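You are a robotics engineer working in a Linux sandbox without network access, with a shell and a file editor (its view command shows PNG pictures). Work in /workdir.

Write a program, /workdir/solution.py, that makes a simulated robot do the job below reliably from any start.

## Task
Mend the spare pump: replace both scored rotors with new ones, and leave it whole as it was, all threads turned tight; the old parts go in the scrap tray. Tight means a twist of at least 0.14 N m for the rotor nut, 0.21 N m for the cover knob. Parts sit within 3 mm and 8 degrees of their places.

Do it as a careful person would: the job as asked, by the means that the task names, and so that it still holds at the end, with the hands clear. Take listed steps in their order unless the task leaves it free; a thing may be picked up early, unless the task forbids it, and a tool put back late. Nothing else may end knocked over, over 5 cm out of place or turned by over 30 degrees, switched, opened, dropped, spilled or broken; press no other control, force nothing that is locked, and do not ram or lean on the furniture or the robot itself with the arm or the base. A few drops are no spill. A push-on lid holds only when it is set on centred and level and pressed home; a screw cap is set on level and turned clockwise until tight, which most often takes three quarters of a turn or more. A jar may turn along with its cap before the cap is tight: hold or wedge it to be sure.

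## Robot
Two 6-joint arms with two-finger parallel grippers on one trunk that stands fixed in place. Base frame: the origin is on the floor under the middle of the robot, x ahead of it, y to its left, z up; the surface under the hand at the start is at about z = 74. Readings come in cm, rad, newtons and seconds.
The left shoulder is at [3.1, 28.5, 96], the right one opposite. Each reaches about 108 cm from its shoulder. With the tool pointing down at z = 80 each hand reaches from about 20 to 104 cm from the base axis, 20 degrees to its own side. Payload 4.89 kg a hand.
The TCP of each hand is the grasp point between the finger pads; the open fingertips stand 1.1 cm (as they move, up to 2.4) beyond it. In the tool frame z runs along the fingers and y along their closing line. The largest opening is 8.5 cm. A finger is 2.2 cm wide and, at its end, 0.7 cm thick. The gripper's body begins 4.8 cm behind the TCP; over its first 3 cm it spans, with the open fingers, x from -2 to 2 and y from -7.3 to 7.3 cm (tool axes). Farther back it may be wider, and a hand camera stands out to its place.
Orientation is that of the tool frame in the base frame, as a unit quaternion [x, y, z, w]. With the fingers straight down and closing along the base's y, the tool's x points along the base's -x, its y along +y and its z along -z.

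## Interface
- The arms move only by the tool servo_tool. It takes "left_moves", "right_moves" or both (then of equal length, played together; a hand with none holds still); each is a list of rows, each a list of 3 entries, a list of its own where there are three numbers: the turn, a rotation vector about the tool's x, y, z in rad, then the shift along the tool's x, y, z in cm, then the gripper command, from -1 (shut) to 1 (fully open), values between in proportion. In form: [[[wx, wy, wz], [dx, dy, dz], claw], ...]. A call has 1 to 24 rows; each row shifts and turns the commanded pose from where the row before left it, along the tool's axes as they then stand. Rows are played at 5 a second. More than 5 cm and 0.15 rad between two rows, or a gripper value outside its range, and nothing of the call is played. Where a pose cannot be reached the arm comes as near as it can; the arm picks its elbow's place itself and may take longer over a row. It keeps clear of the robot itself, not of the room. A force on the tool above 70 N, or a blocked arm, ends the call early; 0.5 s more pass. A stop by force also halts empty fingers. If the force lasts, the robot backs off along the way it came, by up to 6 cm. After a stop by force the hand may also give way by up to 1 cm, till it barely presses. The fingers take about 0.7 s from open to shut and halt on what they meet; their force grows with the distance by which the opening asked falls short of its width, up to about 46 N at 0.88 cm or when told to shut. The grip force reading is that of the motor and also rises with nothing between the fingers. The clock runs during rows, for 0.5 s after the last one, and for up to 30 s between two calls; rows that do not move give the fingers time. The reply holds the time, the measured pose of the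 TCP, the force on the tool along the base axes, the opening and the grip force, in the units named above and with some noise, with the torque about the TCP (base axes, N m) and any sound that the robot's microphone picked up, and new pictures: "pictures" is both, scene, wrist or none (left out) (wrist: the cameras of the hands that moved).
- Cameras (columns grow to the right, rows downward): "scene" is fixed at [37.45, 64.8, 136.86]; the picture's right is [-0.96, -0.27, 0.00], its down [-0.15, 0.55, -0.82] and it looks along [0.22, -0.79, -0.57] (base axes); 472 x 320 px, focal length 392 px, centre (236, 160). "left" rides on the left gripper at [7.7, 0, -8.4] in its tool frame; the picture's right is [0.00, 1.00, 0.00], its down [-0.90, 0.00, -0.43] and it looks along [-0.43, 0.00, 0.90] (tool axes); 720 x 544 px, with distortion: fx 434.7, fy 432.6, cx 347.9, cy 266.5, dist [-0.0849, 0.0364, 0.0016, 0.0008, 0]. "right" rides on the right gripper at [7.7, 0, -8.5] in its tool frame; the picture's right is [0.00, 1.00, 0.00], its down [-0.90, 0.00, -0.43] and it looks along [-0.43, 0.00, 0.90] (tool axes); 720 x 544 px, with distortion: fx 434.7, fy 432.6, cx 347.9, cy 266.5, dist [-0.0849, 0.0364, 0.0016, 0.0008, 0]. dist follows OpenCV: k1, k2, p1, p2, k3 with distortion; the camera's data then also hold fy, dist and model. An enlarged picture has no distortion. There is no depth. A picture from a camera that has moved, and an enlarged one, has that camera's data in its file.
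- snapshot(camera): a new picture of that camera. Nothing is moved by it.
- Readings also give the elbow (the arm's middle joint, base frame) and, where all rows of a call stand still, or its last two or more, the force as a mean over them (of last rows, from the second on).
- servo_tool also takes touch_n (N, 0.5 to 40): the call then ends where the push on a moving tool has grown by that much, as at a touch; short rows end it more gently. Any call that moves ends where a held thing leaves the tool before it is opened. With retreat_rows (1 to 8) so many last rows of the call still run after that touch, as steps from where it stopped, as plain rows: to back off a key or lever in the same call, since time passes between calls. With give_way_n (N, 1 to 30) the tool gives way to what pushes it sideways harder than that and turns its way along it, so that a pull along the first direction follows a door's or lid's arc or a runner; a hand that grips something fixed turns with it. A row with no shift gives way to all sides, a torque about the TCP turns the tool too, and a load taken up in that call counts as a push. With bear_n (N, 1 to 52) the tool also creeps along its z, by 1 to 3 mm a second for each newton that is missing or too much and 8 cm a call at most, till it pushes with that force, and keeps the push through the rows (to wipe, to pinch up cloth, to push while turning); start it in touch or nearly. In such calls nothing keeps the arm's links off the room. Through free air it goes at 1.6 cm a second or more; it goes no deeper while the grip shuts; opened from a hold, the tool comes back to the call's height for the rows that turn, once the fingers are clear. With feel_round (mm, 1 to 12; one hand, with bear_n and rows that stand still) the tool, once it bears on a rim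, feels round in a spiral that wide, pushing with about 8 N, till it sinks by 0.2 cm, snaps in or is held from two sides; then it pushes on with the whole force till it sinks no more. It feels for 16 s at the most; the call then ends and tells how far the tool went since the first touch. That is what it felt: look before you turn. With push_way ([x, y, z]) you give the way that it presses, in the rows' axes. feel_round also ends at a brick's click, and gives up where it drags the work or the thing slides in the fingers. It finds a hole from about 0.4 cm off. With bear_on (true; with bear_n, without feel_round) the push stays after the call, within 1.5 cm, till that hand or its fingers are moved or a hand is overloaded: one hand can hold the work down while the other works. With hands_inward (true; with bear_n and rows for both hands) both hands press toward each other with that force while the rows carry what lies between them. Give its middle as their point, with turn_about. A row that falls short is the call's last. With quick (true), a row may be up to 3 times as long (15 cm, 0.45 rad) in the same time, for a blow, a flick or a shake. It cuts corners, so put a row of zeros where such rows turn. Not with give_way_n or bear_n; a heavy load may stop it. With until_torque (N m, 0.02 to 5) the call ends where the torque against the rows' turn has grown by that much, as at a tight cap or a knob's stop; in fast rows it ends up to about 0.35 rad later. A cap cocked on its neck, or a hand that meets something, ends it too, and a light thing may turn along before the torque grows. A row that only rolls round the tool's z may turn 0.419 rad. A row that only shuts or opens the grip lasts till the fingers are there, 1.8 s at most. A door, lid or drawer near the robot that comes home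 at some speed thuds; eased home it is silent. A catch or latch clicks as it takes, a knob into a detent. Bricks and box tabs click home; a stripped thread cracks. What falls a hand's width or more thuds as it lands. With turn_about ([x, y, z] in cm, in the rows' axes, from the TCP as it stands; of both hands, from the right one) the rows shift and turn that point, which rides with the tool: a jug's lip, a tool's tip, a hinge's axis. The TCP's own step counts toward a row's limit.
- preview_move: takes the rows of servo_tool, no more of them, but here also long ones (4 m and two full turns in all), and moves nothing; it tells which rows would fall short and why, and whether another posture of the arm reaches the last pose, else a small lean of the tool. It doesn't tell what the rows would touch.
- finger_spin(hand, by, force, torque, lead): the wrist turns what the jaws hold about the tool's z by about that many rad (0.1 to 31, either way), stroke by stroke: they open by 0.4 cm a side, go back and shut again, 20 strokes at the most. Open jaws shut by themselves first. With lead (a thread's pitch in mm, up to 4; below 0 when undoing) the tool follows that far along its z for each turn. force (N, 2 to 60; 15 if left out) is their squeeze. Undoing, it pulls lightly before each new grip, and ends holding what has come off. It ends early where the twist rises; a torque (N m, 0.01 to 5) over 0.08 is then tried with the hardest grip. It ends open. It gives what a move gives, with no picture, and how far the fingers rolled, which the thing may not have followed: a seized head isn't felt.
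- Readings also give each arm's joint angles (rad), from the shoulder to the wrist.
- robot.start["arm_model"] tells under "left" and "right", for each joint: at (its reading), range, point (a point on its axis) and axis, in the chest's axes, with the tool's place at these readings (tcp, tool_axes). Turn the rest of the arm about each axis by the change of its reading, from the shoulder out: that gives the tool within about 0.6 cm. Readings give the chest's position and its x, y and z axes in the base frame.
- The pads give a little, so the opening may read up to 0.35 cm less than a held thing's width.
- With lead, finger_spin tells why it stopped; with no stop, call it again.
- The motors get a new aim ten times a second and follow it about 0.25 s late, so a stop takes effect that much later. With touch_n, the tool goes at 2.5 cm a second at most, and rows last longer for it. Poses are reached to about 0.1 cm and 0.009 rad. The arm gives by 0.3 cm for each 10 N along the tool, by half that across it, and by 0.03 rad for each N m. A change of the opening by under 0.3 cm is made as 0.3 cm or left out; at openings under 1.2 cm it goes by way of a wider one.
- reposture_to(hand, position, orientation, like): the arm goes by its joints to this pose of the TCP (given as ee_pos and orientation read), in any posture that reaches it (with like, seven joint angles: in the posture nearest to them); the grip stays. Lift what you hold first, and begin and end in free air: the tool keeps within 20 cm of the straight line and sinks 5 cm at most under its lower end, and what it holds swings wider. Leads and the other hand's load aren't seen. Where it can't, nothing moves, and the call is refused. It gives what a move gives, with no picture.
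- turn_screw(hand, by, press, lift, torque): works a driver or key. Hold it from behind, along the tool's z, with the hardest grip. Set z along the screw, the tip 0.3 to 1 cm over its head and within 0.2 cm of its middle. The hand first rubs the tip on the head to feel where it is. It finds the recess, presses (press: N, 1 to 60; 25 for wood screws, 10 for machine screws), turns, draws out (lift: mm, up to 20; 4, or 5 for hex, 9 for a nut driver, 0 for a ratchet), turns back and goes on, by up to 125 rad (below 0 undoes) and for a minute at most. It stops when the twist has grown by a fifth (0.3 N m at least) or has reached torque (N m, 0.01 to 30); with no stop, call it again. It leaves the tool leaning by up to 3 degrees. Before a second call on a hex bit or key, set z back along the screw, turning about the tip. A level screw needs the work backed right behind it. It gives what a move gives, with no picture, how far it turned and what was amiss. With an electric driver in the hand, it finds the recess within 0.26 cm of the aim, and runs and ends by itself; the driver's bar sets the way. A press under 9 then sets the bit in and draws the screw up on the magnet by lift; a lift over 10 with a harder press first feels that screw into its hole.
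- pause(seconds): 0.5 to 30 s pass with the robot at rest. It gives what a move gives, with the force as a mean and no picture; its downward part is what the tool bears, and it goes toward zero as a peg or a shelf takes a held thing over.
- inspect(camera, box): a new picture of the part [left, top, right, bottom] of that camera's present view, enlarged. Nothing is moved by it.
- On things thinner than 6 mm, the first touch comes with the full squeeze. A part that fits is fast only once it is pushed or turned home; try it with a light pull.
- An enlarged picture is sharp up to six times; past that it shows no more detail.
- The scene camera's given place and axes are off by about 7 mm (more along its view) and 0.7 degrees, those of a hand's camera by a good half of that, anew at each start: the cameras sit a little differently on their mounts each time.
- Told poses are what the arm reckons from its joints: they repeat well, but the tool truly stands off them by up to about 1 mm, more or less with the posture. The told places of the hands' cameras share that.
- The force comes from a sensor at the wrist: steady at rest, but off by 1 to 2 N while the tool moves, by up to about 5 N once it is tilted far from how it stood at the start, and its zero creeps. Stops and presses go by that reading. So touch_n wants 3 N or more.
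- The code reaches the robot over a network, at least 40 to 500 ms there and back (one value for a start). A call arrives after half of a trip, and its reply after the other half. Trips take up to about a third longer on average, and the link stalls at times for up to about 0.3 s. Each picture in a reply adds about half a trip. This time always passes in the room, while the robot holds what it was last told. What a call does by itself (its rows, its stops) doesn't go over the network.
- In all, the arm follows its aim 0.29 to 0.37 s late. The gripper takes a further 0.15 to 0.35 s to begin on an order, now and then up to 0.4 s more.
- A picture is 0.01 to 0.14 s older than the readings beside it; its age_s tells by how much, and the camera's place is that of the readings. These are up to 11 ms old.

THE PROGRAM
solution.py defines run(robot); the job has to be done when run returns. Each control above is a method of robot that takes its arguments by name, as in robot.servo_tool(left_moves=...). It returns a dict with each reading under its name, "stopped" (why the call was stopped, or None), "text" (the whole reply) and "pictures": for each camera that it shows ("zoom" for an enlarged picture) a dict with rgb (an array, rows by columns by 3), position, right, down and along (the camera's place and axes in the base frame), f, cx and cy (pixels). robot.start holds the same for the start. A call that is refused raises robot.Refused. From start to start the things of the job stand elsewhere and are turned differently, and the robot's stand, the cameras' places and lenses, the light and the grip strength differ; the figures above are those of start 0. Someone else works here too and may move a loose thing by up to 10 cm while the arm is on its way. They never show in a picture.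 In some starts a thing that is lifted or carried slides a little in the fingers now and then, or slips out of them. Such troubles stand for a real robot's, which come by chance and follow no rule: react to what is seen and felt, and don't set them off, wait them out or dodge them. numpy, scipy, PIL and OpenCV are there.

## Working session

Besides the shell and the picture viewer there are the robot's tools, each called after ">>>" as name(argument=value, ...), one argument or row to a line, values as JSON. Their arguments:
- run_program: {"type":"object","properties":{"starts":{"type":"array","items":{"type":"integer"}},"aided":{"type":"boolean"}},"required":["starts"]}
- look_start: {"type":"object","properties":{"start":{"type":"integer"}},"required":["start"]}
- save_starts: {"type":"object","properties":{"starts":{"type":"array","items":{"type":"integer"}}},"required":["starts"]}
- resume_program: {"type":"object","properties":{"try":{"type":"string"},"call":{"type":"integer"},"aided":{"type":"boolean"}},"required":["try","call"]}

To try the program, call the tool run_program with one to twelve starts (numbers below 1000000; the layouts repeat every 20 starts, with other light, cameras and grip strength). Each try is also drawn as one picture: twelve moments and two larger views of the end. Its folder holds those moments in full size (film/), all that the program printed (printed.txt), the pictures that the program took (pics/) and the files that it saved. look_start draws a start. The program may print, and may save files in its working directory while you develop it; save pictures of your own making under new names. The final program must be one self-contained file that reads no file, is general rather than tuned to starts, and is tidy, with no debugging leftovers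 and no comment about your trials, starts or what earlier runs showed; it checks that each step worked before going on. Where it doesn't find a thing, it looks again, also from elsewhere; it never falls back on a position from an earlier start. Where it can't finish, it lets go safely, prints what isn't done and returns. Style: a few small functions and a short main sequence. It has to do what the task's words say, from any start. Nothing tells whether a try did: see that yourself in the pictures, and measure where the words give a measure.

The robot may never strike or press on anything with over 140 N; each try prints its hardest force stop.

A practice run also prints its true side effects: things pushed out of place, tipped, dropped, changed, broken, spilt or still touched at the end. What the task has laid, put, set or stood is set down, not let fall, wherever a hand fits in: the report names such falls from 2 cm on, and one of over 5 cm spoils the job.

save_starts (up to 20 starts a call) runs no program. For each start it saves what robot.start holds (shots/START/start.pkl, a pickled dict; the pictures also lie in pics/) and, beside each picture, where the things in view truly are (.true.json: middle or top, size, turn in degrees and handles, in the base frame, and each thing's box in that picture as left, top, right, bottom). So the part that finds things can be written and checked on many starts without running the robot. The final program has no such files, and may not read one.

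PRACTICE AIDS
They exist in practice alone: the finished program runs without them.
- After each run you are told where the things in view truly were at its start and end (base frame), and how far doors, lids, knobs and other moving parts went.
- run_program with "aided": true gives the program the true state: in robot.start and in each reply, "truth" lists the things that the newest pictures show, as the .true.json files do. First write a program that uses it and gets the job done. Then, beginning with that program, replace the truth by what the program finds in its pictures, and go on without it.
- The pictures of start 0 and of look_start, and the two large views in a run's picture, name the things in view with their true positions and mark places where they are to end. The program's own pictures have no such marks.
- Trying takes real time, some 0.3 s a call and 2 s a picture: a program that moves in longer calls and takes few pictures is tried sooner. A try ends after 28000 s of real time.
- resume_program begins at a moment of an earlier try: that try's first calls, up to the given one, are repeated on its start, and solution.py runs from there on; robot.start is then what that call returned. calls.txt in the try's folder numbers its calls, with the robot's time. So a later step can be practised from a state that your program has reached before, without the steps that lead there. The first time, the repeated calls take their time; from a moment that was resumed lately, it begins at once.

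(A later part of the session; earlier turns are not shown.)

View /workdir/runs/013_start3/film.png

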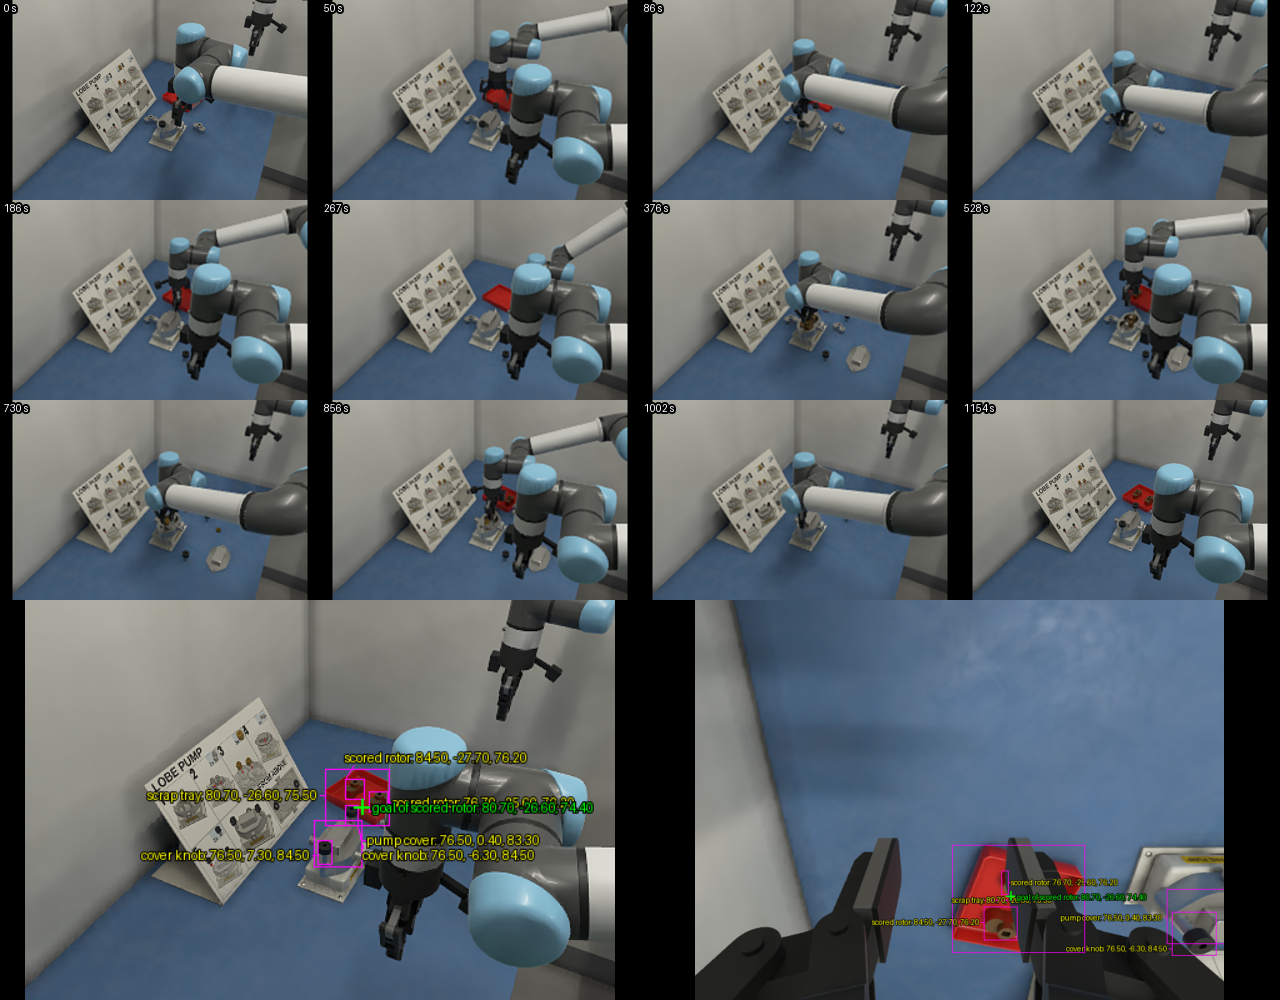

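```bash
cd /workdir && cat > lg.sh <<'E'
#!/bin/bash
# lg.sh run from to  : compact log between calls
awk -v a=$2 -v b=$3 '{n=$1+0; if ($1 ~ /^[0-9]+$/) cur=n; if (cur>=a && cur<=b) print}' runs/$1/log.txt | sed 's/take_off>//; s/put_on>//; s/pull>//; s/fetch>//; s/(left hand): //; s/(right hand): //; s/the force on the tool changed by as much as.*/TOUCH/; s/  */ /g' | cut -c1-${4:-200}
E
chmod +x lg.sh; ./lg.sh 013_start3 244 426 | grep -v "wind_back\|fly>go\|lower>go\|lift>go\|let_go"
```

```text
244 649.0 r go x2 [76.51 -1.79 93.56] y-29.5 t0.4 e[ 0.09 -0.04 0.05] F[-0.4 0.8 -3. ] Tz-0.01 g2.48 
246 654.7 r lower x19 [76.49 -1.77 84.31] y-29.5 t0.1 e[ 0.06 -0.02 0.6 ] F[-0.2 1.5 -1.6] Tz0.0 g2.48 {'touch_n': 4} 19 TOUCH
===== put_on rotor nut 3 after call 248
251 665.1 snapshot {'camera': 'left'} find>look
 fit rotor nut 0.79 c0.57 [ 56.68 -11.94 73.99] y-0.5 t0.0 | d[-0.12 0.06 0.04] dy0 T0
 fit rotor nut 0.81 c0.61 [61.95 3.95 73.99] y1.8 t0.0 | d[-0.05 0.05 0.04] dy0 T0
 fit rotor nut 0.49 c0.25 [72.53 -2.9 75.08] y82.0 t90.0 | d[11.17 -6.89 0.48] dy0 T0
 fit rotor nut 0.47 c0.23 [73.88 2.37 75.08] y-87.2 t90.0 | d[11.23 -1.56 0.48] dy0 T0
254 672.7 l grip>lower x11 [61.95 3.96 76.59] y1.9 t0.2 e[ 0. 0.01 -0.03] F[0. 0. 1.1] Tz-0.01 g3.8 {'touch_n': 8} 
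255 674.1 l grip>jaws x1 [61.95 3.96 76.61] y1.9 t0.2 e[ 0. 0.01 -0.01] F[0.4 0.2 1.3] Tz0.0 g2.2 
259 682.4 l go x9 [76.49 2.75 93.44] y146.3 t0.2 e[ 0.02 -0.03 -0.05] F[-0.3 0.4 0.3] Tz-0.01 g2.2 
260 682.4 snapshot {'camera': 'left'} sits_true>look
 fit rotor nut 0.67 c0.71 [76.43 2.8 90.82] y144.8 t0.2 | d[-0.07 0.11 -0.03] dy0 T0
 fit rotor nut 0.71 c0.72 [76.39 2.83 90.69] y143.7 t2.6 | d[-0.13 0.14 -0.16] dy0 T0
 hold True [-0.09 -0. 2.62] tilt 0.2
261 684.1 l go x2 [76.49 2.75 93.44] y146.3 t0.2 e[-0.05 0.02 -0.05] F[-0.3 0.2 0.2] Tz-0.01 g2.2 
263 689.4 l lower x19 [76.55 2.69 86.32] y146.6 t0.2 e[ 0.01 -0.04 0.66] F[0.1 0.4 1.8] Tz0.01 g2.2 {'touch_n': 4} 17 TOUCH
264 693.5 l screw_on>stroke x16 [76.54 2.71 86.2 ] y174.4 t0.1 e[-0. -0.02 -0.03] F[-0.2 0.7 0.9] Tz0.0 g2.2 {'until_torque': 0.1} 
265 694.7 l screw_on>comes_off x2 [76.54 2.71 86.2 ] y174.4 t0.2 e[-0. -0.02 -0.31] F[ 0.6 0.1 -6.6] Tz-0.01 g2.2 
267 704.8 l screw_on>stroke x16 [76.52 2.75 85.99] y174.4 t0.2 e[ 0.05 -0.04 -0.04] F[-0.1 -0.6 1.2] Tz0.02 g2.2 {'until_torque': 0.1} 
269 714.5 l screw_on>stroke x16 [76.52 2.76 85.9 ] y174.4 t0.2 e[ 0.05 -0.03 -0.03] F[0. 0.6 1.1] Tz0.03 g2.2 {'until_torque': 0.1} 
271 724.9 l screw_on>stroke x16 [76.52 2.76 85.8 ] y174.3 t0.3 e[ 0.05 -0.03 -0.03] F[0.3 0.2 1.2] Tz0.01 g2.16 {'until_torque': 0.1} 
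273 734.8 l screw_on>stroke x16 [76.53 2.73 85.69] y174.2 t0.2 e[ 0.06 -0.06 -0.04] F[0.4 0.1 0.5] Tz0.02 g2.2 {'until_torque': 0.1} 
275 743.9 l screw_on>stroke x16 [76.5 2.76 85.6 ] y174.4 t0.2 e[ 0.03 -0.03 -0.03] F[0.1 0.1 0.2] Tz0.02 g2.2 {'until_torque': 0.1} 
277 751.8 l screw_on>stroke x16 [76.5 2.75 85.55] y-12.6 t0.1 e[ 0.03 -0.04 0.02] F[-0.3 0.6 0.5] Tz-0.08 g2.2 {'until_torque': 0.1} 10 the torque grew by the amount asked; the commanded pose is now t
279 755.5 l screw_on>tighten>jaws x1 [76.51 2.74 85.54] y32.2 t0.1 e[ 0.04 -0.04 0.02] F[ 0.2 -0.1 1.1] Tz0.0 g2.2 
280 756.9 l screw_on>tighten x3 [76.51 2.74 85.54] y28.9 t0.1 e[ 0.04 -0.04 0.02] F[0.2 0.6 1. ] Tz0.11 g2.2 
281 758.3 l screw_on>tighten x3 [76.51 2.74 85.54] y25.7 t0.1 e[ 0.04 -0.04 0.02] F[ 0.1 -0.2 0.9] Tz0.15 g2.2 
282 759.8 l screw_on>tighten x3 [76.51 2.74 85.53] y22.1 t0.1 e[ 0.04 -0.04 0.01] F[0.3 0.2 0.9] Tz0.2 g2.2 
283 761.2 l screw_on>tighten x3 [76.51 2.74 85.53] y18.9 t0.1 e[ 0.04 -0.04 0.01] F[0.4 0.1 0.5] Tz0.22 g2.2 
284 762.6 l screw_on>jaws x1 [76.51 2.74 85.53] y18.4 t0.1 e[ 0.04 -0.04 0.01] F[0.6 0.6 1. ] Tz0.01 g3.28 
285 764.2 l screw_on>go x4 [76.49 2.76 93.47] y18.4 t0.1 e[ 0.02 -0.02 -0.02] F[0.6 0.1 0. ] Tz-0.01 g3.28 
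===== put_on rotor nut 4 after call 285
288 770.5 snapshot {'camera': 'right'} find>look
 fit rotor nut 0.83 c0.61 [ 56.89 -11.96 74.01] y-0.4 t0.0 | d[0.09 0.04 0.06] dy0 T0
 fit rotor nut 0.44 c0.27 [72.65 -0.24 75.1 ] y-84.8 t90.0 | d[-4.5 -3. -8.5] dy0 T0
291 778.2 r grip>lower x11 [ 56.91 -11.91 76.62] y-0.6 t0.2 e[ 0.02 0.05 -0.02] F[-0.4 1.1 0.3] Tz0.01 g3.84 {'touch_n': 8} 
292 779.8 r grip>jaws x1 [ 56.91 -11.91 76.62] y-0.1 t0.2 e[ 0.02 0.05 -0.02] F[-0.7 0.9 0.1] Tz0.01 g2.2 
296 788.4 r go x10 [76.5 -1.74 93.48] y-173.8 t0.0 e[-0. 0.01 -0.03] F[-0.3 0.7 -0.7] Tz-0.01 g2.2 
297 788.4 snapshot {'camera': 'right'} sits_true>look
 fit rotor nut 0.77 c0.76 [76.42 -1.72 90.87] y-173.2 t0.2 | d[ 0.02 -0.02 0.02] dy0 T0
 fit rotor nut 0.78 c0.76 [76.39 -1.72 90.88] y-173.2 t1.3 | d[ 0. -0.02 0.03] dy0 T0
 hold True [-0.07 -0.03 2.61] tilt 0.2
298 790.0 r go x2 [76.65 -1.78 93.46] y-173.8 t0.1 e[ 0.07 -0.01 -0.05] F[-0.8 0.6 -0.5] Tz0.0 g2.2 
300 795.6 r lower x19 [76.59 -1.78 86.34] y-173.8 t0.1 e[ 0.01 -0.01 0.67] F[-0.6 1. 0.3] Tz0.01 g2.2 {'touch_n': 4} 18 TOUCH
301 800.1 r screw_on>stroke x16 [76.59 -1.75 86.22] y-145.7 t0.2 e[ 0.01 0.02 -0.03] F[0. 1.2 0.1] Tz0.02 g2.2 {'until_torque': 0.1} 
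302 801.3 r screw_on>comes_off x2 [76.59 -1.75 86.22] y-145.7 t0.1 e[ 0.01 0.02 -0.31] F[ 0.5 1.2 -7.5] Tz-0.01 g2.2 
304 811.2 r screw_on>stroke x16 [76.56 -1.78 86. ] y-145.8 t0.2 e[ 0.05 -0.03 -0.05] F[-0.1 0.4 0.4] Tz0.02 g2.2 {'until_torque': 0.1} 
306 820.5 r screw_on>stroke x16 [76.53 -1.78 85.9 ] y-145.8 t0.1 e[ 0.02 -0.03 -0.05] F[-0.4 0.4 0. ] Tz0.02 g2.2 {'until_torque': 0.1} 
308 830.7 r screw_on>stroke x16 [76.53 -1.82 85.8 ] y-145.8 t0.2 e[ 0.02 -0.07 -0.05] F[-0.9 1. -0.1] Tz0.01 g2.2 {'until_torque': 0.1} 
310 841.2 r screw_on>stroke x16 [76.56 -1.77 85.73] y-145.8 t0.2 e[ 0.05 -0.02 -0.02] F[-1.1 0.6 0.4] Tz0.03 g2.2 {'until_torque': 0.1} 
312 850.8 r screw_on>stroke x16 [76.56 -1.77 85.66] y-145.8 t0.1 e[ 0.05 -0.02 0.01] F[-0.9 1. -0.1] Tz0.03 g2.16 {'until_torque': 0.1} 
314 859.2 r screw_on>stroke x16 [76.51 -1.8 85.52] y26.8 t0.2 e[-0. -0.05 -0.03] F[ 1.2 -0.1 -0.4] Tz-0.17 g2.2 {'until_torque': 0.1} 10 the torque grew by the amount asked; the commanded pose is now 
316 862.5 r screw_on>tighten>jaws x1 [76.54 -1.79 85.54] y74.9 t0.2 e[ 0.03 -0.04 -0. ] F[0.2 0.6 0.4] Tz0.0 g2.2 
317 863.9 r screw_on>tighten x3 [76.58 -1.72 85.55] y71.9 t0.2 e[0.07 0.03 0.01] F[-0.6 0.7 -0.2] Tz0.21 g2.2 
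318 865.4 r screw_on>jaws x1 [76.58 -1.72 85.55] y71.3 t0.2 e[0.07 0.03 0.01] F[-0.7 0.9 -0.1] Tz0.01 g3.28 
319 867.0 r screw_on>go x4 [76.53 -1.73 93.51] y71.3 t0.2 e[ 0.02 0.02 -0. ] F[-0.8 1.3 0.2] Tz-0.01 g3.28 
===== put_on cover 2 after call 319
322 874.3 snapshot {'camera': 'left'} find>look
 fit cover 0.71 c0.93 [51.92 4. 73.99] y89.4 t0.0 | d[-0.08 0. -0.03] dy-1 T0
 fit cover 0.34 c0.05 [76.45 -3.49 73.99] y89.2 t0.0 | d[24.45 -7.49 -0.03] dy-1 T0
325 882.4 l grip>lower x11 [51.9 3.8 77.27] y90.0 t0.1 e[-0.02 -0.21 -0.05] F[ 0.5 -0.3 1.1] Tz0.02 g5.4 {'touch_n': 8} 
326 884.8 l grip>jaws x1 [51.91 3.81 77.28] y90.0 t0.0 e[-0.01 -0.2 -0.04] F[-1.2 1.7 3.8] Tz-0.06 g3.8 
330 892.2 snapshot {'camera': 'left'} sits_true>look
 fit cover 0.48 c0.34 [76.39 0.44 90.21] y-90.3 t0.3 | d[-0.01 0.05 -0.01] dy-1 T0
 fit cover 0.50 c0.33 [76.4 0.43 90.17] y-89.8 t1.1 | d[-0.01 0.06 -0.05] dy-1 T0
 hold True [-0.09 -0.01 3.29] tilt 0.0
331 894.1 l go x2 [76.47 0.59 93.51] y-89.4 t0.3 e[ 0.01 -0.04 0.01] F[ 0. 0.3 -5.7] Tz-0.01 g3.8 
333 899.7 l lower x19 [76.51 0.59 85.1 ] y-89.5 t0.2 e[ 0.05 -0.03 0.62] F[ 0.7 0.2 -4.4] Tz0.0 g3.8 {'touch_n': 4} 18 TOUCH
===== put_on cover knob 0 after call 335
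337 906.4 snapshot {'camera': 'left'} find>look
 fit cover knob 0.64 c0.77 [63.97 11.05 73.99] y-2.3 t0.0 | d[-0.03 0.05 0.04] dy0 T0
 fit cover knob 0.32 c0.03 [71.09 -0.21 75.43] y164.4 t90.0 | d[ 7.7 -9.04 -0.77] dy0 T0
 fit cover knob 0.30 c-0.09 [71.4 1.25 75.43] y158.0 t90.0 | d[ 8.25 -7.67 -0.77] dy0 T0
340 913.9 l grip>lower x11 [63.98 11.07 79.48] y-2.3 t0.1 e[0.01 0.03 0.05] F[0.6 0.1 0.6] Tz0.01 g4.52 {'touch_n': 8} 
341 916.0 l grip>jaws x1 [63.97 11.07 79.49] y-2.3 t0.1 e[0. 0.03 0.06] F[0.8 0.5 0.6] Tz0.0 g2.88 
345 923.7 l go x9 [76.47 7.35 93.47] y149.5 t0.2 e[-0.03 0.01 -0.01] F[-0.2 0. -0.1] Tz-0.01 g2.88 
346 923.7 snapshot {'camera': 'left'} sits_true>look
 fit cover knob 0.66 c0.50 [76.4 7.42 87.97] y148.5 t0.1 | d[-0. 0.02 0.02] dy0 T0
 fit cover knob 0.68 c0.52 [76.34 7.45 87.76] y149.3 t1.1 | d[-0.1 0.08 -0.19] dy0 T0
 hold True [-0.09 -0.03 5.5 ] tilt 0.1
347 925.4 l go x2 [76.52 7.23 93.44] y150.0 t0.2 e[-0.04 -0.03 -0.06] F[0.4 0. 0.2] Tz-0.01 g2.88 
348 929.6 l lower x19 [76.53 7.24 88.52] y150.0 t0.3 e[-0.04 -0.02 0.58] F[0.2 0.3 0.4] Tz0.01 g2.88 {'touch_n': 4} 18 TOUCH
349 934.5 l screw_on>stroke x16 [76.55 7.27 88.42] y177.5 t0.3 e[-0.02 0.01 0.02] F[0.2 1.1 0.1] Tz0.04 g2.88 {'until_torque': 0.1} 
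350 935.7 l screw_on>comes_off x2 [76.55 7.27 88.42] y177.4 t0.3 e[-0.02 0.01 -0.26] F[ 0.5 0.6 -7.6] Tz0.0 g2.88 
352 946.2 l screw_on>stroke x16 [76.5 7.3 88.21] y177.8 t0.1 e[-0. -0.03 0.03] F[0. 0.6 0.6] Tz0.03 g2.88 {'until_torque': 0.1} 
354 955.3 l screw_on>stroke x16 [76.5 7.29 88.1 ] y177.5 t0.2 e[-0. -0.04 0.04] F[-0.8 -0.2 0.7] Tz0.04 g2.88 {'until_torque': 0.1} 
356 964.8 l screw_on>stroke x16 [76.51 7.3 87.98] y177.5 t0.2 e[ 0.01 -0.03 0.05] F[0.4 1.1 1.1] Tz0.03 g2.88 {'until_torque': 0.1} 
358 974.7 l screw_on>stroke x16 [76.45 7.28 87.87] y177.4 t0.2 e[-0.05 -0.05 0.06] F[-2.3 -0.4 0.3] Tz0.02 g2.88 {'until_torque': 0.1} 
360 984.1 l screw_on>stroke x16 [76.5 7.3 87.77] y177.5 t0.3 e[-0. -0.03 0.06] F[-0.5 1.6 0.3] Tz0.01 g2.88 {'until_torque': 0.1} 
362 992.6 l screw_on>stroke x16 [76.51 7.28 87.84] y-25.7 t0.2 e[ 0.01 -0.05 0.13] F[-0.5 0.7 0.6] Tz-0.08 g2.88 {'until_torque': 0.1} 11 the torque grew by the amount asked; the commanded pose is now
364 996.3 l screw_on>tighten>jaws x1 [76.52 7.28 87.74] y34.8 t0.2 e[ 0.02 -0.05 0.01] F[ 1. -1.8 0.5] Tz-0.01 g2.88 
365 997.8 l screw_on>tighten x3 [76.52 7.28 87.74] y31.1 t0.2 e[ 0.02 -0.05 0.01] F[1. 0.2 0.5] Tz0.08 g2.88 
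366 999.2 l screw_on>tighten x3 [76.52 7.28 87.73] y28.1 t0.3 e[ 0.02 -0.05 0. ] F[ 1.5 -0.3 0.3] Tz0.11 g2.88 
367 1000.6 l screw_on>tighten x3 [76.52 7.28 87.73] y25.0 t0.2 e[ 0.02 -0.05 0. ] F[0.1 0. 0.8] Tz0.13 g2.88 
368 1002.1 l screw_on>tighten x3 [76.52 7.28 87.73] y21.3 t0.2 e[ 0.02 -0.05 0. ] F[-0.4 1.2 1.3] Tz0.36 g2.88 
369 1003.5 l screw_on>jaws x1 [76.51 7.26 87.73] y21.0 t0.1 e[ 0.01 -0.07 0. ] F[0.6 0.6 0.5] Tz-0.01 g4.04 
370 1004.9 l screw_on>go x3 [76.5 7.27 93.48] y21.0 t0.1 e[ 0. -0.06 -0.01] F[0.2 0.8 0.2] Tz-0.01 g4.04 
===== put_on cover knob 1 after call 370
373 1011.4 snapshot {'camera': 'right'} find>look
 fit cover knob 0.65 c0.77 [ 63.93 -15.99 74.01] y-1.6 t0.0 | d[0.03 0.01 0.06] dy0 T0
 fit cover knob 0.47 c0.14 [ 72.54 -25.84 75.45] y164.1 t90.0 | d[ 9.25 -7.67 -0.75] dy0 T0
 fit cover knob 0.36 c0.01 [72.18 -4.23 75.45] y7.4 t90.0 | d[ 8.57 9.54 -0.75] dy0 T0
 fit cover knob 0.41 c-0.13 [74.15 2.32 75.45] y36.7 t90.0 | d[-1. -6.78 -9.05] dy0 T0
 fit cover knob 0.42 c-0.10 [80.27 11.09 75.45] y42.5 t90.0 | d[ 5.29 2.13 -9.05] dy0 T0
376 1019.2 r grip>lower x11 [ 64.26 -16.22 79.46] y-0.3 t0.4 e[ 0.33 -0.23 0.01] F[0. 0.5 0.1] Tz0.02 g4.52 {'touch_n': 8} 
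377 1021.5 r grip>jaws x1 [ 64.26 -16.22 79.47] y-0.3 t0.4 e[ 0.33 -0.23 0.02] F[0.1 0.5 0.7] Tz0.02 g2.88 
381 1029.7 r go x10 [76.55 -6.29 93.47] y-176.7 t0.3 e[ 0.03 -0. -0.04] F[-0.7 0.7 -0.3] Tz0.02 g2.88 
382 1029.7 snapshot {'camera': 'right'} sits_true>look
 fit cover knob 0.66 c0.56 [76.74 -6.23 88.01] y-175.3 t0.4 | d[0.06 0.06 0.06] dy0 T0
 fit cover knob 0.66 c0.56 [76.72 -6.24 88.02] y178.6 t0.8 | d[0.05 0.05 0.07] dy0 T0
 hold False [ 0.22 -0.06 5.46] tilt 0.4
385 1039.1 r park>set_down>lower x17 [ 67.3 -13. 79.49] y3.4 t0.4 e[ 0.07 -0.04 0.82] F[-0.9 0.5 1. ] Tz0.02 g2.88 {'touch_n': 4} 16 TOUCH
## [387 1043s] Trying again: the cover knob slid in the fingers.
388 1044.0 l go x2 [ 51.59 35.62 103.98] y0.8 t0.2 e[-0.3 -0.29 -0.01] F[ 0.1 -0.1 -0.3] Tz-0.01 g4.04 
389 1045.3 r go x2 [ 67.26 -13.02 93.46] y3.4 t0.3 e[ 0.02 -0.05 -0.05] F[-0.1 0.4 -0.1] Tz-0.01 g3.96 
391 1047.3 snapshot {'camera': 'right'} find>look
 fit cover knob 0.68 c0.76 [ 66.96 -12.96 74.01] y-7.9 t0.0 | d[0.06 0.04 0.06] dy0 T0
 fit cover knob 0.40 c0.23 [ 72.33 -25.94 75.45] y160.6 t90.0 | d[ 6.17 -10.82 -0.75] dy0 T0
 fit cover knob 0.36 c0.06 [75.15 2.99 75.45] y-92.8 t90.0 | d[-3.6 -4.2 -9.05] dy0 T0
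 fit cover knob 0.33 c-0.01 [73.78 -4.2 75.45] y0.1 t90.0 | d[ 6.88 6.55 -0.75] dy0 T0
 fit cover knob 0.24 c0.06 [81.88 13.35 75.45] y-11.4 t90.0 | d[ 4.93 3.84 -9.05] dy0 T0
394 1055.2 r grip>lower x11 [ 67.01 -12.99 79.47] y7.2 t0.3 e[ 0.05 -0.03 0.03] F[0.2 0.7 0.8] Tz0.02 g4.52 {'touch_n': 8} 
395 1057.4 r grip>jaws x1 [ 67.02 -13. 79.47] y7.2 t0.3 e[ 0.06 -0.04 0.03] F[0.4 1.1 0.9] Tz0.0 g2.88 
399 1065.3 r go x10 [76.54 -6.33 93.54] y-176.9 t0.2 e[ 0.01 -0.03 0.04] F[0. 0.6 0.4] Tz0.0 g2.88 
400 1065.3 snapshot {'camera': 'right'} sits_true>look
 fit cover knob 0.67 c0.53 [76.49 -6.3 88.08] y170.3 t0.3 | d[-0.02 -0. 0.03] dy0 T0
 fit cover knob 0.67 c0.53 [76.46 -6.31 88.08] y171.1 t0.1 | d[-0.03 -0.01 0.03] dy0 T0
 hold True [-0.06 -0.05 5.46] tilt 0.3
401 1067.0 r go x2 [76.54 -6.33 93.53] y-177.0 t0.2 e[-0.04 0.01 0.02] F[0.1 0.8 0.2] Tz0.0 g2.88 
402 1071.4 r lower x19 [76.58 -6.3 88.56] y-176.4 t0.2 e[-0. 0.04 0.64] F[0. 1. 0.9] Tz0.01 g2.88 {'touch_n': 4} 18 TOUCH
403 1076.6 r screw_on>stroke x16 [76.56 -6.32 88.45] y-148.8 t0.1 e[-0.02 0.02 0.01] F[-0.2 1.4 0.3] Tz0.04 g2.88 {'until_torque': 0.1} 
404 1077.9 r screw_on>comes_off x2 [76.56 -6.32 88.46] y-148.8 t0.1 e[-0.02 0.02 -0.26] F[ 0.2 1.5 -7.3] Tz0.01 g2.88 
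406 1089.5 r screw_on>stroke x16 [76.54 -6.31 88.23] y-149.0 t0.3 e[ 0.02 -0.02 0.03] F[ 1.1 -1.9 0.2] Tz0.03 g2.88 {'until_torque': 0.1} 
408 1099.8 r screw_on>stroke x16 [76.54 -6.33 88.09] y-148.9 t0.2 e[ 0.02 -0.04 0.01] F[ 1.4 -1.8 1.8] Tz0.04 g2.88 {'until_torque': 0.1} 
410 1108.9 r screw_on>stroke x16 [76.52 -6.32 87.95] y-149.1 t0.2 e[ 0. -0.03 -0. ] F[ 0.3 -2.2 0.1] Tz0.03 g2.88 {'until_torque': 0.1} 
412 1118.3 r screw_on>stroke x16 [76.52 -6.33 87.82] y-149.0 t0.3 e[ 0. -0.04 -0.01] F[ 0.3 -2. 0.3] Tz0.04 g2.88 {'until_torque': 0.1} 
414 1128.2 r screw_on>stroke x16 [76.5 -6.32 87.71] y-149.3 t0.2 e[-0.02 -0.03 -0.02] F[ 0.5 -2.1 0.5] Tz0.03 g2.88 {'until_torque': 0.1} 
416 1136.4 r screw_on>stroke x16 [76.54 -6.32 87.78] y9.9 t0.2 e[ 0.02 -0.03 0.05] F[-2.8 -1.3 1.1] Tz-0.09 g2.88 {'until_torque': 0.1} 10 the torque grew by the amount asked; the commanded pose is no
418 1140.1 r screw_on>tighten>jaws x1 [76.59 -6.27 87.77] y68.6 t0.5 e[0.07 0.03 0.02] F[-0.1 1.1 0. ] Tz-0.02 g2.88 
419 1141.5 r screw_on>tighten x3 [76.59 -6.27 87.77] y65.1 t0.3 e[0.07 0.03 0.02] F[-1.5 0.5 1. ] Tz0.11 g2.88 
420 1142.9 r screw_on>tighten x3 [76.6 -6.27 87.76] y61.7 t0.5 e[0.08 0.03 0.01] F[1.7 0.4 0.5] Tz0.13 g2.88 
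421 1144.4 r screw_on>tighten x3 [76.6 -6.27 87.76] y58.4 t0.5 e[0.08 0.03 0.01] F[1.3 1.3 0.2] Tz0.27 g2.88 
422 1145.8 r screw_on>tighten x3 [76.61 -6.27 87.76] y55.3 t0.4 e[0.09 0.03 0.01] F[0.8 0.6 0.2] Tz0.24 g2.88 
423 1147.2 r screw_on>tighten x3 [76.62 -6.26 87.76] y52.0 t0.4 e[0.1 0.04 0.01] F[0.2 0.8 0.1] Tz0.32 g2.88 
424 1148.7 r screw_on>jaws x1 [76.62 -6.26 87.76] y51.4 t0.5 e[0.1 0.04 0.01] F[-0.4 0.8 0.2] Tz0.0 g4.04 
425 1150.1 r screw_on>go x3 [76.57 -6.27 93.56] y51.4 t0.5 e[0.05 0.03 0.05] F[0. 0. 0.2] Tz-0.01 g4.04 
## [426 1154s] END
```

```bash
cd /workdir && for s in 0 10 15; do echo "--- $s"; grep -B3 "hold " runs/013_start$s/log.txt | grep -v snapshot | grep -v "^--" | sed 's/  */ /g' | awk '/fit/{sub(/ fit /,""); printf "%s || ", $0; next} /hold/{print; next}' | sed 's/ dy0 T0//g; s/\[[0-9. -]*\] y[0-9.-]* //g' | cut -c1-200; done; grep -c feel_round runs/013*/log.txt
```

```text
--- 0
new rotor 0.58 c-0.13 t0.3 | d[-0.01 0.11 0.03] || new rotor 0.59 c-0.13 t0.3 | d[ 0.04 0.09 -0.06] ||  hold True [0.06 0.05 4.94] tilt 0.3
new rotor 0.56 c-0.02 t0.2 | d[-0. 0.11 0.09] dy2 T0 || new rotor 0.59 c-0.03 t0.2 | d[ 0.03 0. -0.09] dy1 T0 ||  hold True [0.08 0.01 4.99] tilt 0.2
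rotor nut 0.66 c0.76 t0.0 | d[-0. 0.15 0.01] || rotor nut 0.66 c0.77 t1.0 | d[-0.09 0.22 -0.16] ||  hold False [-0.15 -0.02 2.66] tilt 0.2
rotor nut 0.64 c0.76 t0.3 | d[-0.09 0.14 0.05] || rotor nut 0.66 c0.78 t0.4 | d[-0.2 0.2 -0.13] ||  hold False [-0.3 -0.06 2.65] tilt 0.1
rotor nut 0.68 c0.77 t0.1 | d[-0.04 0.1 -0.03] || rotor nut 0.68 c0.77 t1.1 | d[-0.04 0.11 -0.06] ||  hold True [-0.1 -0.02 2.66] tilt 0.1
rotor nut 0.76 c0.77 t0.0 | d[-0.1 0.07 -0.21] || rotor nut 0.76 c0.77 t1.3 | d[-0.11 0.07 -0.21] ||  hold False [-0.21 -0.02 2.64] tilt 0.0
rotor nut 0.75 c0.77 t0.3 | d[-0.06 0.04 -0.25] || rotor nut 0.76 c0.76 t1.4 | d[-0.07 0.04 -0.23] ||  hold True [-0.09 0.04 2.62] tilt 0.3
cover 0.50 c0.35 t0.2 | d[-0.05 0.11 0.04] dy-0 T0 || cover 0.50 c0.33 t2.4 | d[-0.03 0.17 -0.06] dy-0 T0 ||  hold True [ 0.11 -0.04 3.27] tilt 0.3
cover knob 0.67 c0.59 t0.4 | d[-0.08 0.09 0. ] || cover knob 0.70 c0.60 t0.8 | d[-0.09 0.13 -0.08] ||  hold True [-0.14 -0.01 5.47] tilt 0.2
cover knob 0.67 c0.48 t0.0 | d[-0.14 0.04 -0.25] || cover knob 0.68 c0.48 t0.4 | d[-0.15 0.05 -0.25] ||  hold False [-0.17 0. 5.41] tilt 0.1
cover knob 0.61 c0.49 t0.5 | d[-0.16 0.06 -0.22] dy0 T2 || cover knob 0.66 c0.49 t2.2 | d[-0.15 0.08 -0.19] dy0 T2 ||  hold False [-0.13 -0.14 5.41] tilt 2.0
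cover knob 0.67 c0.48 t0.2 | d[-0.06 0.02 -0.18] || cover knob 0.68 c0.48 t0.1 | d[-0.07 0.03 -0.18] ||  hold False [-0.15 0. 5.44] tilt 0.2
cover knob 0.65 c0.50 t0.1 | d[-0.16 0.04 -0.23] || cover knob 0.65 c0.51 t0.4 | d[-0.18 0.04 -0.24] ||  hold True [-0.13 -0.01 5.5 ] tilt 0.1
--- 10
new rotor 0.51 c-0.07 t0.3 | d[ 0.02 0.05 -0.04] dy-0 T0 || new rotor 0.51 c-0.07 t0.3 | d[ 0.02 0.05 -0.05] dy-0 T0 ||  hold True [0.04 0.11 4.96] tilt 0.2
new rotor 0.51 c-0.03 t0.1 | d[-0. 0.06 -0.14] dy2 T0 || new rotor 0.52 c-0.02 t0.9 | d[-0.02 0.05 -0.08] dy2 T0 ||  hold True [-0.16 0.08 5.01] tilt 0.1
rotor nut 0.75 c0.74 t0.2 | d[ 0.02 0.05 -0.09] || rotor nut 0.76 c0.78 t2.3 | d[-0.14 0.04 -0.29] ||  hold True [-0.07 -0.04 2.63] tilt 0.0
rotor nut 0.75 c0.76 t0.1 | d[-0.04 0.11 -0.07] || rotor nut 0.76 c0.79 t1.8 | d[-0.19 0.11 -0.26] ||  hold True [-0.03 -0.05 2.66] tilt 0.1
cover 0.49 c0.40 t0.2 | d[-0.01 0. -0.14] dy-0 T0 || cover 0.50 c0.42 t0.2 | d[-0.02 -0.01 -0.1 ] ||  hold True [-0.23 0.02 3.32] tilt 0.2
cover knob 0.68 c0.53 t0.1 | d[-0.04 0.06 0.02] || cover knob 0.72 c0.55 t0.7 | d[-0.08 0.1 -0.12] ||  hold True [-0.08 -0.07 5.59] tilt 0.7
cover knob 0.63 c0.54 t0.3 | d[-0.07 0.08 -0.17] dy0 T1 || cover knob 0.65 c0.55 t1.2 | d[-0.1 0.1 -0.21] dy0 T1 ||  hold False [-0.15 -0.01 5.47] tilt 0.1
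cover knob 0.63 c0.54 t0.3 | d[-0.09 0.08 -0.13] || cover knob 0.63 c0.54 t0.3 | d[-0.11 0.08 -0.16] ||  hold False [-0.16 -0.05 5.43] tilt 0.1
cover knob 0.60 c0.52 t0.2 | d[-0.06 0.04 -0.1 ] dy0 T1 || cover knob 0.61 c0.52 t0.8 | d[-0.06 0.06 -0.11] dy0 T1 ||  hold True [-0.05 -0.06 5.44] tilt 0.2
--- 15
new rotor 0.55 c-0.06 t0.3 | d[-0.08 0. -0.05] dy-1 T0 || new rotor 0.55 c-0.06 t0.1 | d[-0.06 0.03 -0.11] dy-0 T0 ||  hold True [0.01 0.02 4.96] tilt 0.3
new rotor 0.63 c-0.20 t0.4 | d[-0.14 -0.03 -0.28] dy1 T0 || new rotor 0.63 c-0.20 t0.3 | d[-0.15 -0.03 -0.3 ] dy2 T0 ||  hold True [-0.06 0.08 5.34] tilt 0.2
rotor nut 0.66 c0.72 t0.2 | d[-0.13 0.03 -0.04] || rotor nut 0.69 c0.75 t1.1 | d[-0.22 0.1 -0.27] ||  hold False [-0.2 -0.03 2.58] tilt 0.1
rotor nut 0.67 c0.73 t0.2 | d[-0.16 0.09 -0.07] || rotor nut 0.68 c0.76 t1.2 | d[-0.26 0.16 -0.33] ||  hold False [-0.2 -0.02 2.64] tilt 0.3
rotor nut 0.65 c0.73 t0.1 | d[-0.03 0.02 -0.07] || rotor nut 0.68 c0.76 t1.1 | d[-0.16 0.12 -0.34] ||  hold True [-0.15 0.01 2.64] tilt 0.1
rotor nut 0.76 c0.77 t0.1 | d[-0.06 -0.01 -0.18] || rotor nut 0.76 c0.78 t1.4 | d[-0.08 -0.01 -0.2 ] ||  hold False [-0.26 0.03 2.64] tilt 0.1
rotor nut 0.76 c0.75 t0.6 | d[-0.02 -0.08 -0.25] || rotor nut 0.77 c0.76 t1.0 | d[-0.04 -0.08 -0.26] ||  hold True [-0.1 0.05 2.69] tilt 0.5
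cover 0.47 c0.35 t0.1 | d[-0.08 0.06 -0.09] dy1 T0 || cover 0.52 c0.34 t1.0 | d[-0.12 0.1 -0.13] dy-0 T0 ||  hold True [-0.2 -0.14 3.38] tilt 1.1
cover knob 0.67 c0.54 t0.2 | d[-0.1 0.04 -0.02] || cover knob 0.71 c0.56 t0.7 | d[-0.17 0.09 -0.22] ||  hold False [-0.27 -0.03 5.7 ] tilt 0.7
cover knob 0.67 c0.54 t0.4 | d[-0.05 -0.02 -0. ] || cover knob 0.71 c0.56 t0.9 | d[-0.14 0.03 -0.18] ||  hold False [-0.25 0.02 5.63] tilt 0.8
cover knob 0.67 c0.53 t0.3 | d[-0.1 0.04 -0.07] || cover knob 0.72 c0.55 t0.4 | d[-0.17 0.09 -0.24] ||  hold False [-0.3 -0.02 5.61] tilt 0.2
cover knob 0.65 c0.54 t0.3 | d[-0.05 0.01 -0.05] dy0 T1 || cover knob 0.70 c0.56 t1.1 | d[-0.12 0.08 -0.25] dy0 T1 ||  hold False [-0.22 -0.08 5.64] tilt 1.2
cover knob 0.69 c0.54 t0.4 | d[-0.07 0.08 -0.09] || cover knob 0.71 c0.54 t0.3 | d[-0.09 0.1 -0.17] ||  hold False [-0.23 -0.04 5.41] tilt 0.1
cover knob 0.68 c0.54 t0.1 | d[-0.06 0.01 -0.02] || cover knob 0.71 c0.55 t0.7 | d[-0.12 0.06 -0.17] ||  hold False [-0.16 0.01 5.49] tilt 0.2
runs/013_start0/log.txt:0
runs/013_start10/log.txt:0
runs/013_start15/log.txt:1
runs/013_start3/log.txt:0
runs/013_start4/log.txt:0
runs/013_start6/log.txt:0
```

```bash
cd /workdir && tail -32 runs/013_start6/log.txt | sed 's/  */ /g' | cut -c1-260; cat runs/013_start6/printed.txt | tail; grep "##" runs/013_start6/log.txt
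```

```text
316 619.6 snapshot {'camera': 'left'} fetch>find>survey>look
317 622.9 l survey>use>fly>go x11 [ 52.01 36.03 104.02] y0.2 t0.1 e[0.01 0.03 0.02] F[ 0.2 0.2 -0.1] Tz-0.01 g8.52 
318 625.1 r survey>look>fly>go x7 [ 54.94 -16.01 108.04] y0.3 t19.8 e[-0.06 -0.01 0.04] F[-0.7 -1. 0.5] Tz-0.07 g8.52 
319 625.1 snapshot {'camera': 'right'} fetch>find>survey>look
320 627.5 r survey>look>fly>go x7 [ 73. -20.98 107.98] y0.3 t19.9 e[-0. 0.02 -0.02] F[-0.4 -0.7 0.5] Tz-0.05 g8.52 
321 627.5 snapshot {'camera': 'right'} fetch>find>survey>look
322 629.8 r survey>look>fly>go x6 [ 74.02 -3.98 105.07] y-0.1 t0.2 e[0.02 0.02 0.07] F[-1.1 0. 0.6] Tz-0.01 g8.52 
323 629.8 snapshot {'camera': 'right'} fetch>find>survey>look
 fit cover 0.32 c0.36 [80.18 3.11 73.94] y88.5 t0.0 | d[-1.32 2.61 -7.88] dy-2 T0
 fit cover 0.31 c0.37 [83.17 -5.15 73.94] y92.2 t0.0 | d[ 1.67 -5.65 -7.88] dy2 T0
 fit cover 0.21 c0.21 [99.45 13.56 73.94] y90.6 t0.0 | d[17.95 13.06 -7.88] dy1 T0
 fit cover 0.34 c0.12 [84.25 0.67 73.94] y87.6 t0.0 | d[ 2.75 0.17 -7.88] dy-2 T0
 fit cover 0.17 c0.55 [ 34.06 -40.03 73.94] y48.8 t0.0 | d[-47.44 -40.53 -7.88] dy-41 T0
 fit cover 0.14 c0.17 [ 38.34 -17.74 73.94] y91.2 t0.0 | d[-43.16 -18.24 -7.88] dy1 T0
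 fit cover 0.30 c0.44 [80.13 -2.6 73.94] y91.1 t0.0 | d[-1.37 -3.1 -7.88] dy1 T0
 fit cover 0.29 c0.27 [81.36 1.25 73.94] y50.6 t0.0 | d[-0.14 0.75 -7.88] dy-39 T0
 fit cover 0.24 c0.58 [102.22 -14.64 73.94] y93.8 t0.0 | d[ 20.72 -15.14 -7.88] dy4 T0
 fit cover 0.33 c0.06 [84.12 0.51 73.94] y90.2 t0.0 | d[ 2.62 0.01 -7.88] dy0 T0
324 634.8 r find>use>fly>go x11 [ 51.94 -36. 103.93] y-0.1 t0.0 e[-0.06 0. -0.07] F[-0.4 -0.6 1.7] Tz0.0 g8.52 
325 639.1 l find>look>fly>go x13 [81.43 0.64 93.41] y0.2 t0.0 e[-0.05 0.07 -0.03] F[-0.1 0.9 -0.2] Tz-0.01 g8.52 
326 639.1 snapshot {'camera': 'left'} pull>fetch>find>look
 fit cover 0.21 c0.19 [80.23 1.71 73.94] y87.5 t0.0 | d[-1.27 1.21 -7.88] dy-2 T0
 fit cover 0.30 c0.08 [111.13 3.86 73.94] y56.5 t0.0 | d[29.63 3.36 -7.88] dy-34 T0
327 643.4 l survey>look>fly>go x10 [ 55.09 20. 107.98] y-0.1 t20.1 e[ 0.09 -0. -0.02] F[-0.1 0.3 -0.3] Tz0.02 g8.52 
328 643.4 snapshot {'camera': 'left'} fetch>find>survey>look
329 645.8 l survey>look>fly>go x7 [ 73.07 25.03 108.01] y-0.1 t20.1 e[0.07 0.03 0.01] F[-0.4 0.5 -1. ] Tz0.02 g8.52 
330 645.8 snapshot {'camera': 'left'} fetch>find>survey>look
331 648.1 l survey>look>fly>go x6 [ 74.06 7.93 105.02] y-0.2 t0.4 e[ 0.06 -0.07 0.02] F[0.3 1.2 0.3] Tz0.0 g8.52 
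332 648.1 snapshot {'camera': 'left'} fetch>find>survey>look
333 651.1 l survey>use>fly>go x10 [ 52.01 35.98 103.99] y-0.1 t0.3 e[ 0.01 -0.02 -0.01] F[ 0.2 0.7 -0.5] Tz-0.01 g8.52 
334 653.1 r survey>look>fly>go x6 [ 54.95 -20.04 107.97] y-0.0 t20.0 e[-0.05 -0.04 -0.03] F[-1. -0.9 0.3] Tz-0.06 g8.52 
335 653.1 snapshot {'camera': 'right'} fetch>find>survey>look
## [28 49s] pump r [81.45  0.48 73.83] y90.2 t0.0
## [43 74s] pump l [81.46  0.52 73.94] y89.5 t0.0
## [108 280s] Trying again: the cover slipped out of the fingers.
## [173 384s] Trying again: the cover isn't to be seen.
## [239 492s] Trying again: the cover isn't to be seen.
## [305 601s] Trying again: the cover isn't to be seen.
```

```bash
cd /workdir && ls -la runs/013_start6/ && tail -5 runs/013_start6/calls.txt | cut -c1-300; ls runs/013_start6/pics | wc -l; ls runs/013_start6/pics | tail -5; ./lg.sh 013_start6 100 113; free -m; df -h /workdir | tail -1; dmesg 2>/dev/null | tail -5
```

```text
total 1352
drwxr-xr-x  4 agent agent    4096 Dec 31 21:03 .
drwxr-xr-x 26 agent agent    4096 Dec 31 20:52 ..
-rw-r--r--  1 agent agent    7331 Jan  1  1970 calls.txt
drwxr-xr-x  2 agent agent    4096 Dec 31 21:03 film
-rw-r--r--  1 agent agent 1281884 Jan  1  1970 film.png
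-rw-r--r--  1 agent agent   57812 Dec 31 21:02 log.txt
drwxr-xr-x  2 agent agent   12288 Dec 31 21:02 pics
-rw-r--r--  1 agent agent       0 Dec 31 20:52 printed.txt
-rw-r--r--  1 agent agent      65 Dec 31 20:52 solution.py
332 648.2 s snapshot
333 651.1 s servo_tool
334 653.1 s servo_tool
335 653.3 s snapshot
336 655.6 s servo_tool
238
374_left.png
376_left.json
376_left.png
379_right.json
379_right.png
100 261.4 r park>set_down>lower x17 [68.02 -7.05 79.06] y2.3 t0.2 e[ 0.08 -0.03 0.53] F[-0.2 -0.1 1.3] Tz-0.01 g2.88 {'touch_n': 4} 16 TOUCH
101 262.7 r park>set_down>let_go>jaws x1 [68.02 -7.05 79.06] y2.3 t0.2 e[ 0.08 -0.03 0. ] F[-0.4 0.3 0.8] Tz0.01 g4.04 
102 264.9 r park>set_down>let_go>go x7 [67.97 -7.03 93.34] y2.3 t0.2 e[ 0.03 -0.02 0.01] F[-0.7 -0.3 0.2] Tz-0.01 g4.04 
===== take_off cover 2 after call 102
103 267.8 r use>fly>go x10 [ 52.01 -36.01 104.02] y0.2 t0.2 e[ 0.01 -0.01 0.02] F[-0.4 0. 0.2] Tz-0.02 g4.04 
104 272.5 l grip>fly>go x17 [81.45 0.41 93.46] y-90.5 t0.3 e[-0.02 -0.11 0.02] F[-0.6 0.5 -0.2] Tz-0.01 g4.96 
105 273.7 l grip>lower>go x2 [81.43 0.44 90.08] y-90.5 t0.2 e[-0.03 -0.08 0.01] F[0. 0.3 0. ] Tz0.0 g4.96 
106 276.9 l grip>lower x12 [81.43 0.46 85.1 ] y-90.5 t0.2 e[-0.03 -0.06 0.04] F[-0.2 0.4 0.4] Tz0.0 g4.96 {'touch_n': 8} 
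107 278.9 l grip>jaws x1 [81.49 0.44 85.13] y-90.5 t0.2 e[ 0.03 -0.08 0.07] F[-0.7 1. 0.6] Tz0.03 g3.79 
108 280.5 l lift>go x6 [81.5 0.49 87.52] y-90.5 t0.2 e[ 0.04 -0.03 0.06] F[-0.4 0.1 0.1] Tz-0.02 g0.0 6 the held thing left the tool; the commanded pose is now the measured one 
## [108 280s] Trying again: the cover slipped out of the fingers.
109 282.1 l go x4 [81.49 0.5 93.41] y-90.5 t0.2 e[-0.01 0.01 -0.03] F[-0.5 -0.1 -0.2] Tz-0.01 g0.0 
110 283.5 r go x2 [ 52. -35.98 104.02] y0.2 t0.2 e[-0. 0.03 0.02] F[-0.9 -0.5 0.5] Tz-0.02 g4.04 
111 286.6 l find>look>fly>go x7 [81.49 0.61 93.47] y-0.2 t0.3 e[0. 0.04 0.03] F[-0.2 0.2 -0.3] Tz-0.01 g8.52 
112 286.6 snapshot {'camera': 'left'} find>look
 fit cover 0.20 c0.30 [80.02 2.81 73.94] y78.2 t0.0 | d[-1.48 2.31 -7.88] dy-12 T0
 fit cover 0.30 c0.09 [110.96 3.51 73.94] y59.5 t0.0 | d[29.46 3.01 -7.88] dy-31 T0
113 290.1 l survey>look>fly>go x10 [ 54.97 15.93 108.06] y0.2 t20.1 e[-0.03 -0.07 0.06] F[-0.2 -0.5 -0.4] Tz-0.03 g8.52 
               total        used        free      shared  buff/cache   available
Mem:            3984         315        3678          13         209        3669
Swap:              0           0           0
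/dev/vda        252G  2.0G   80G   3% /
```

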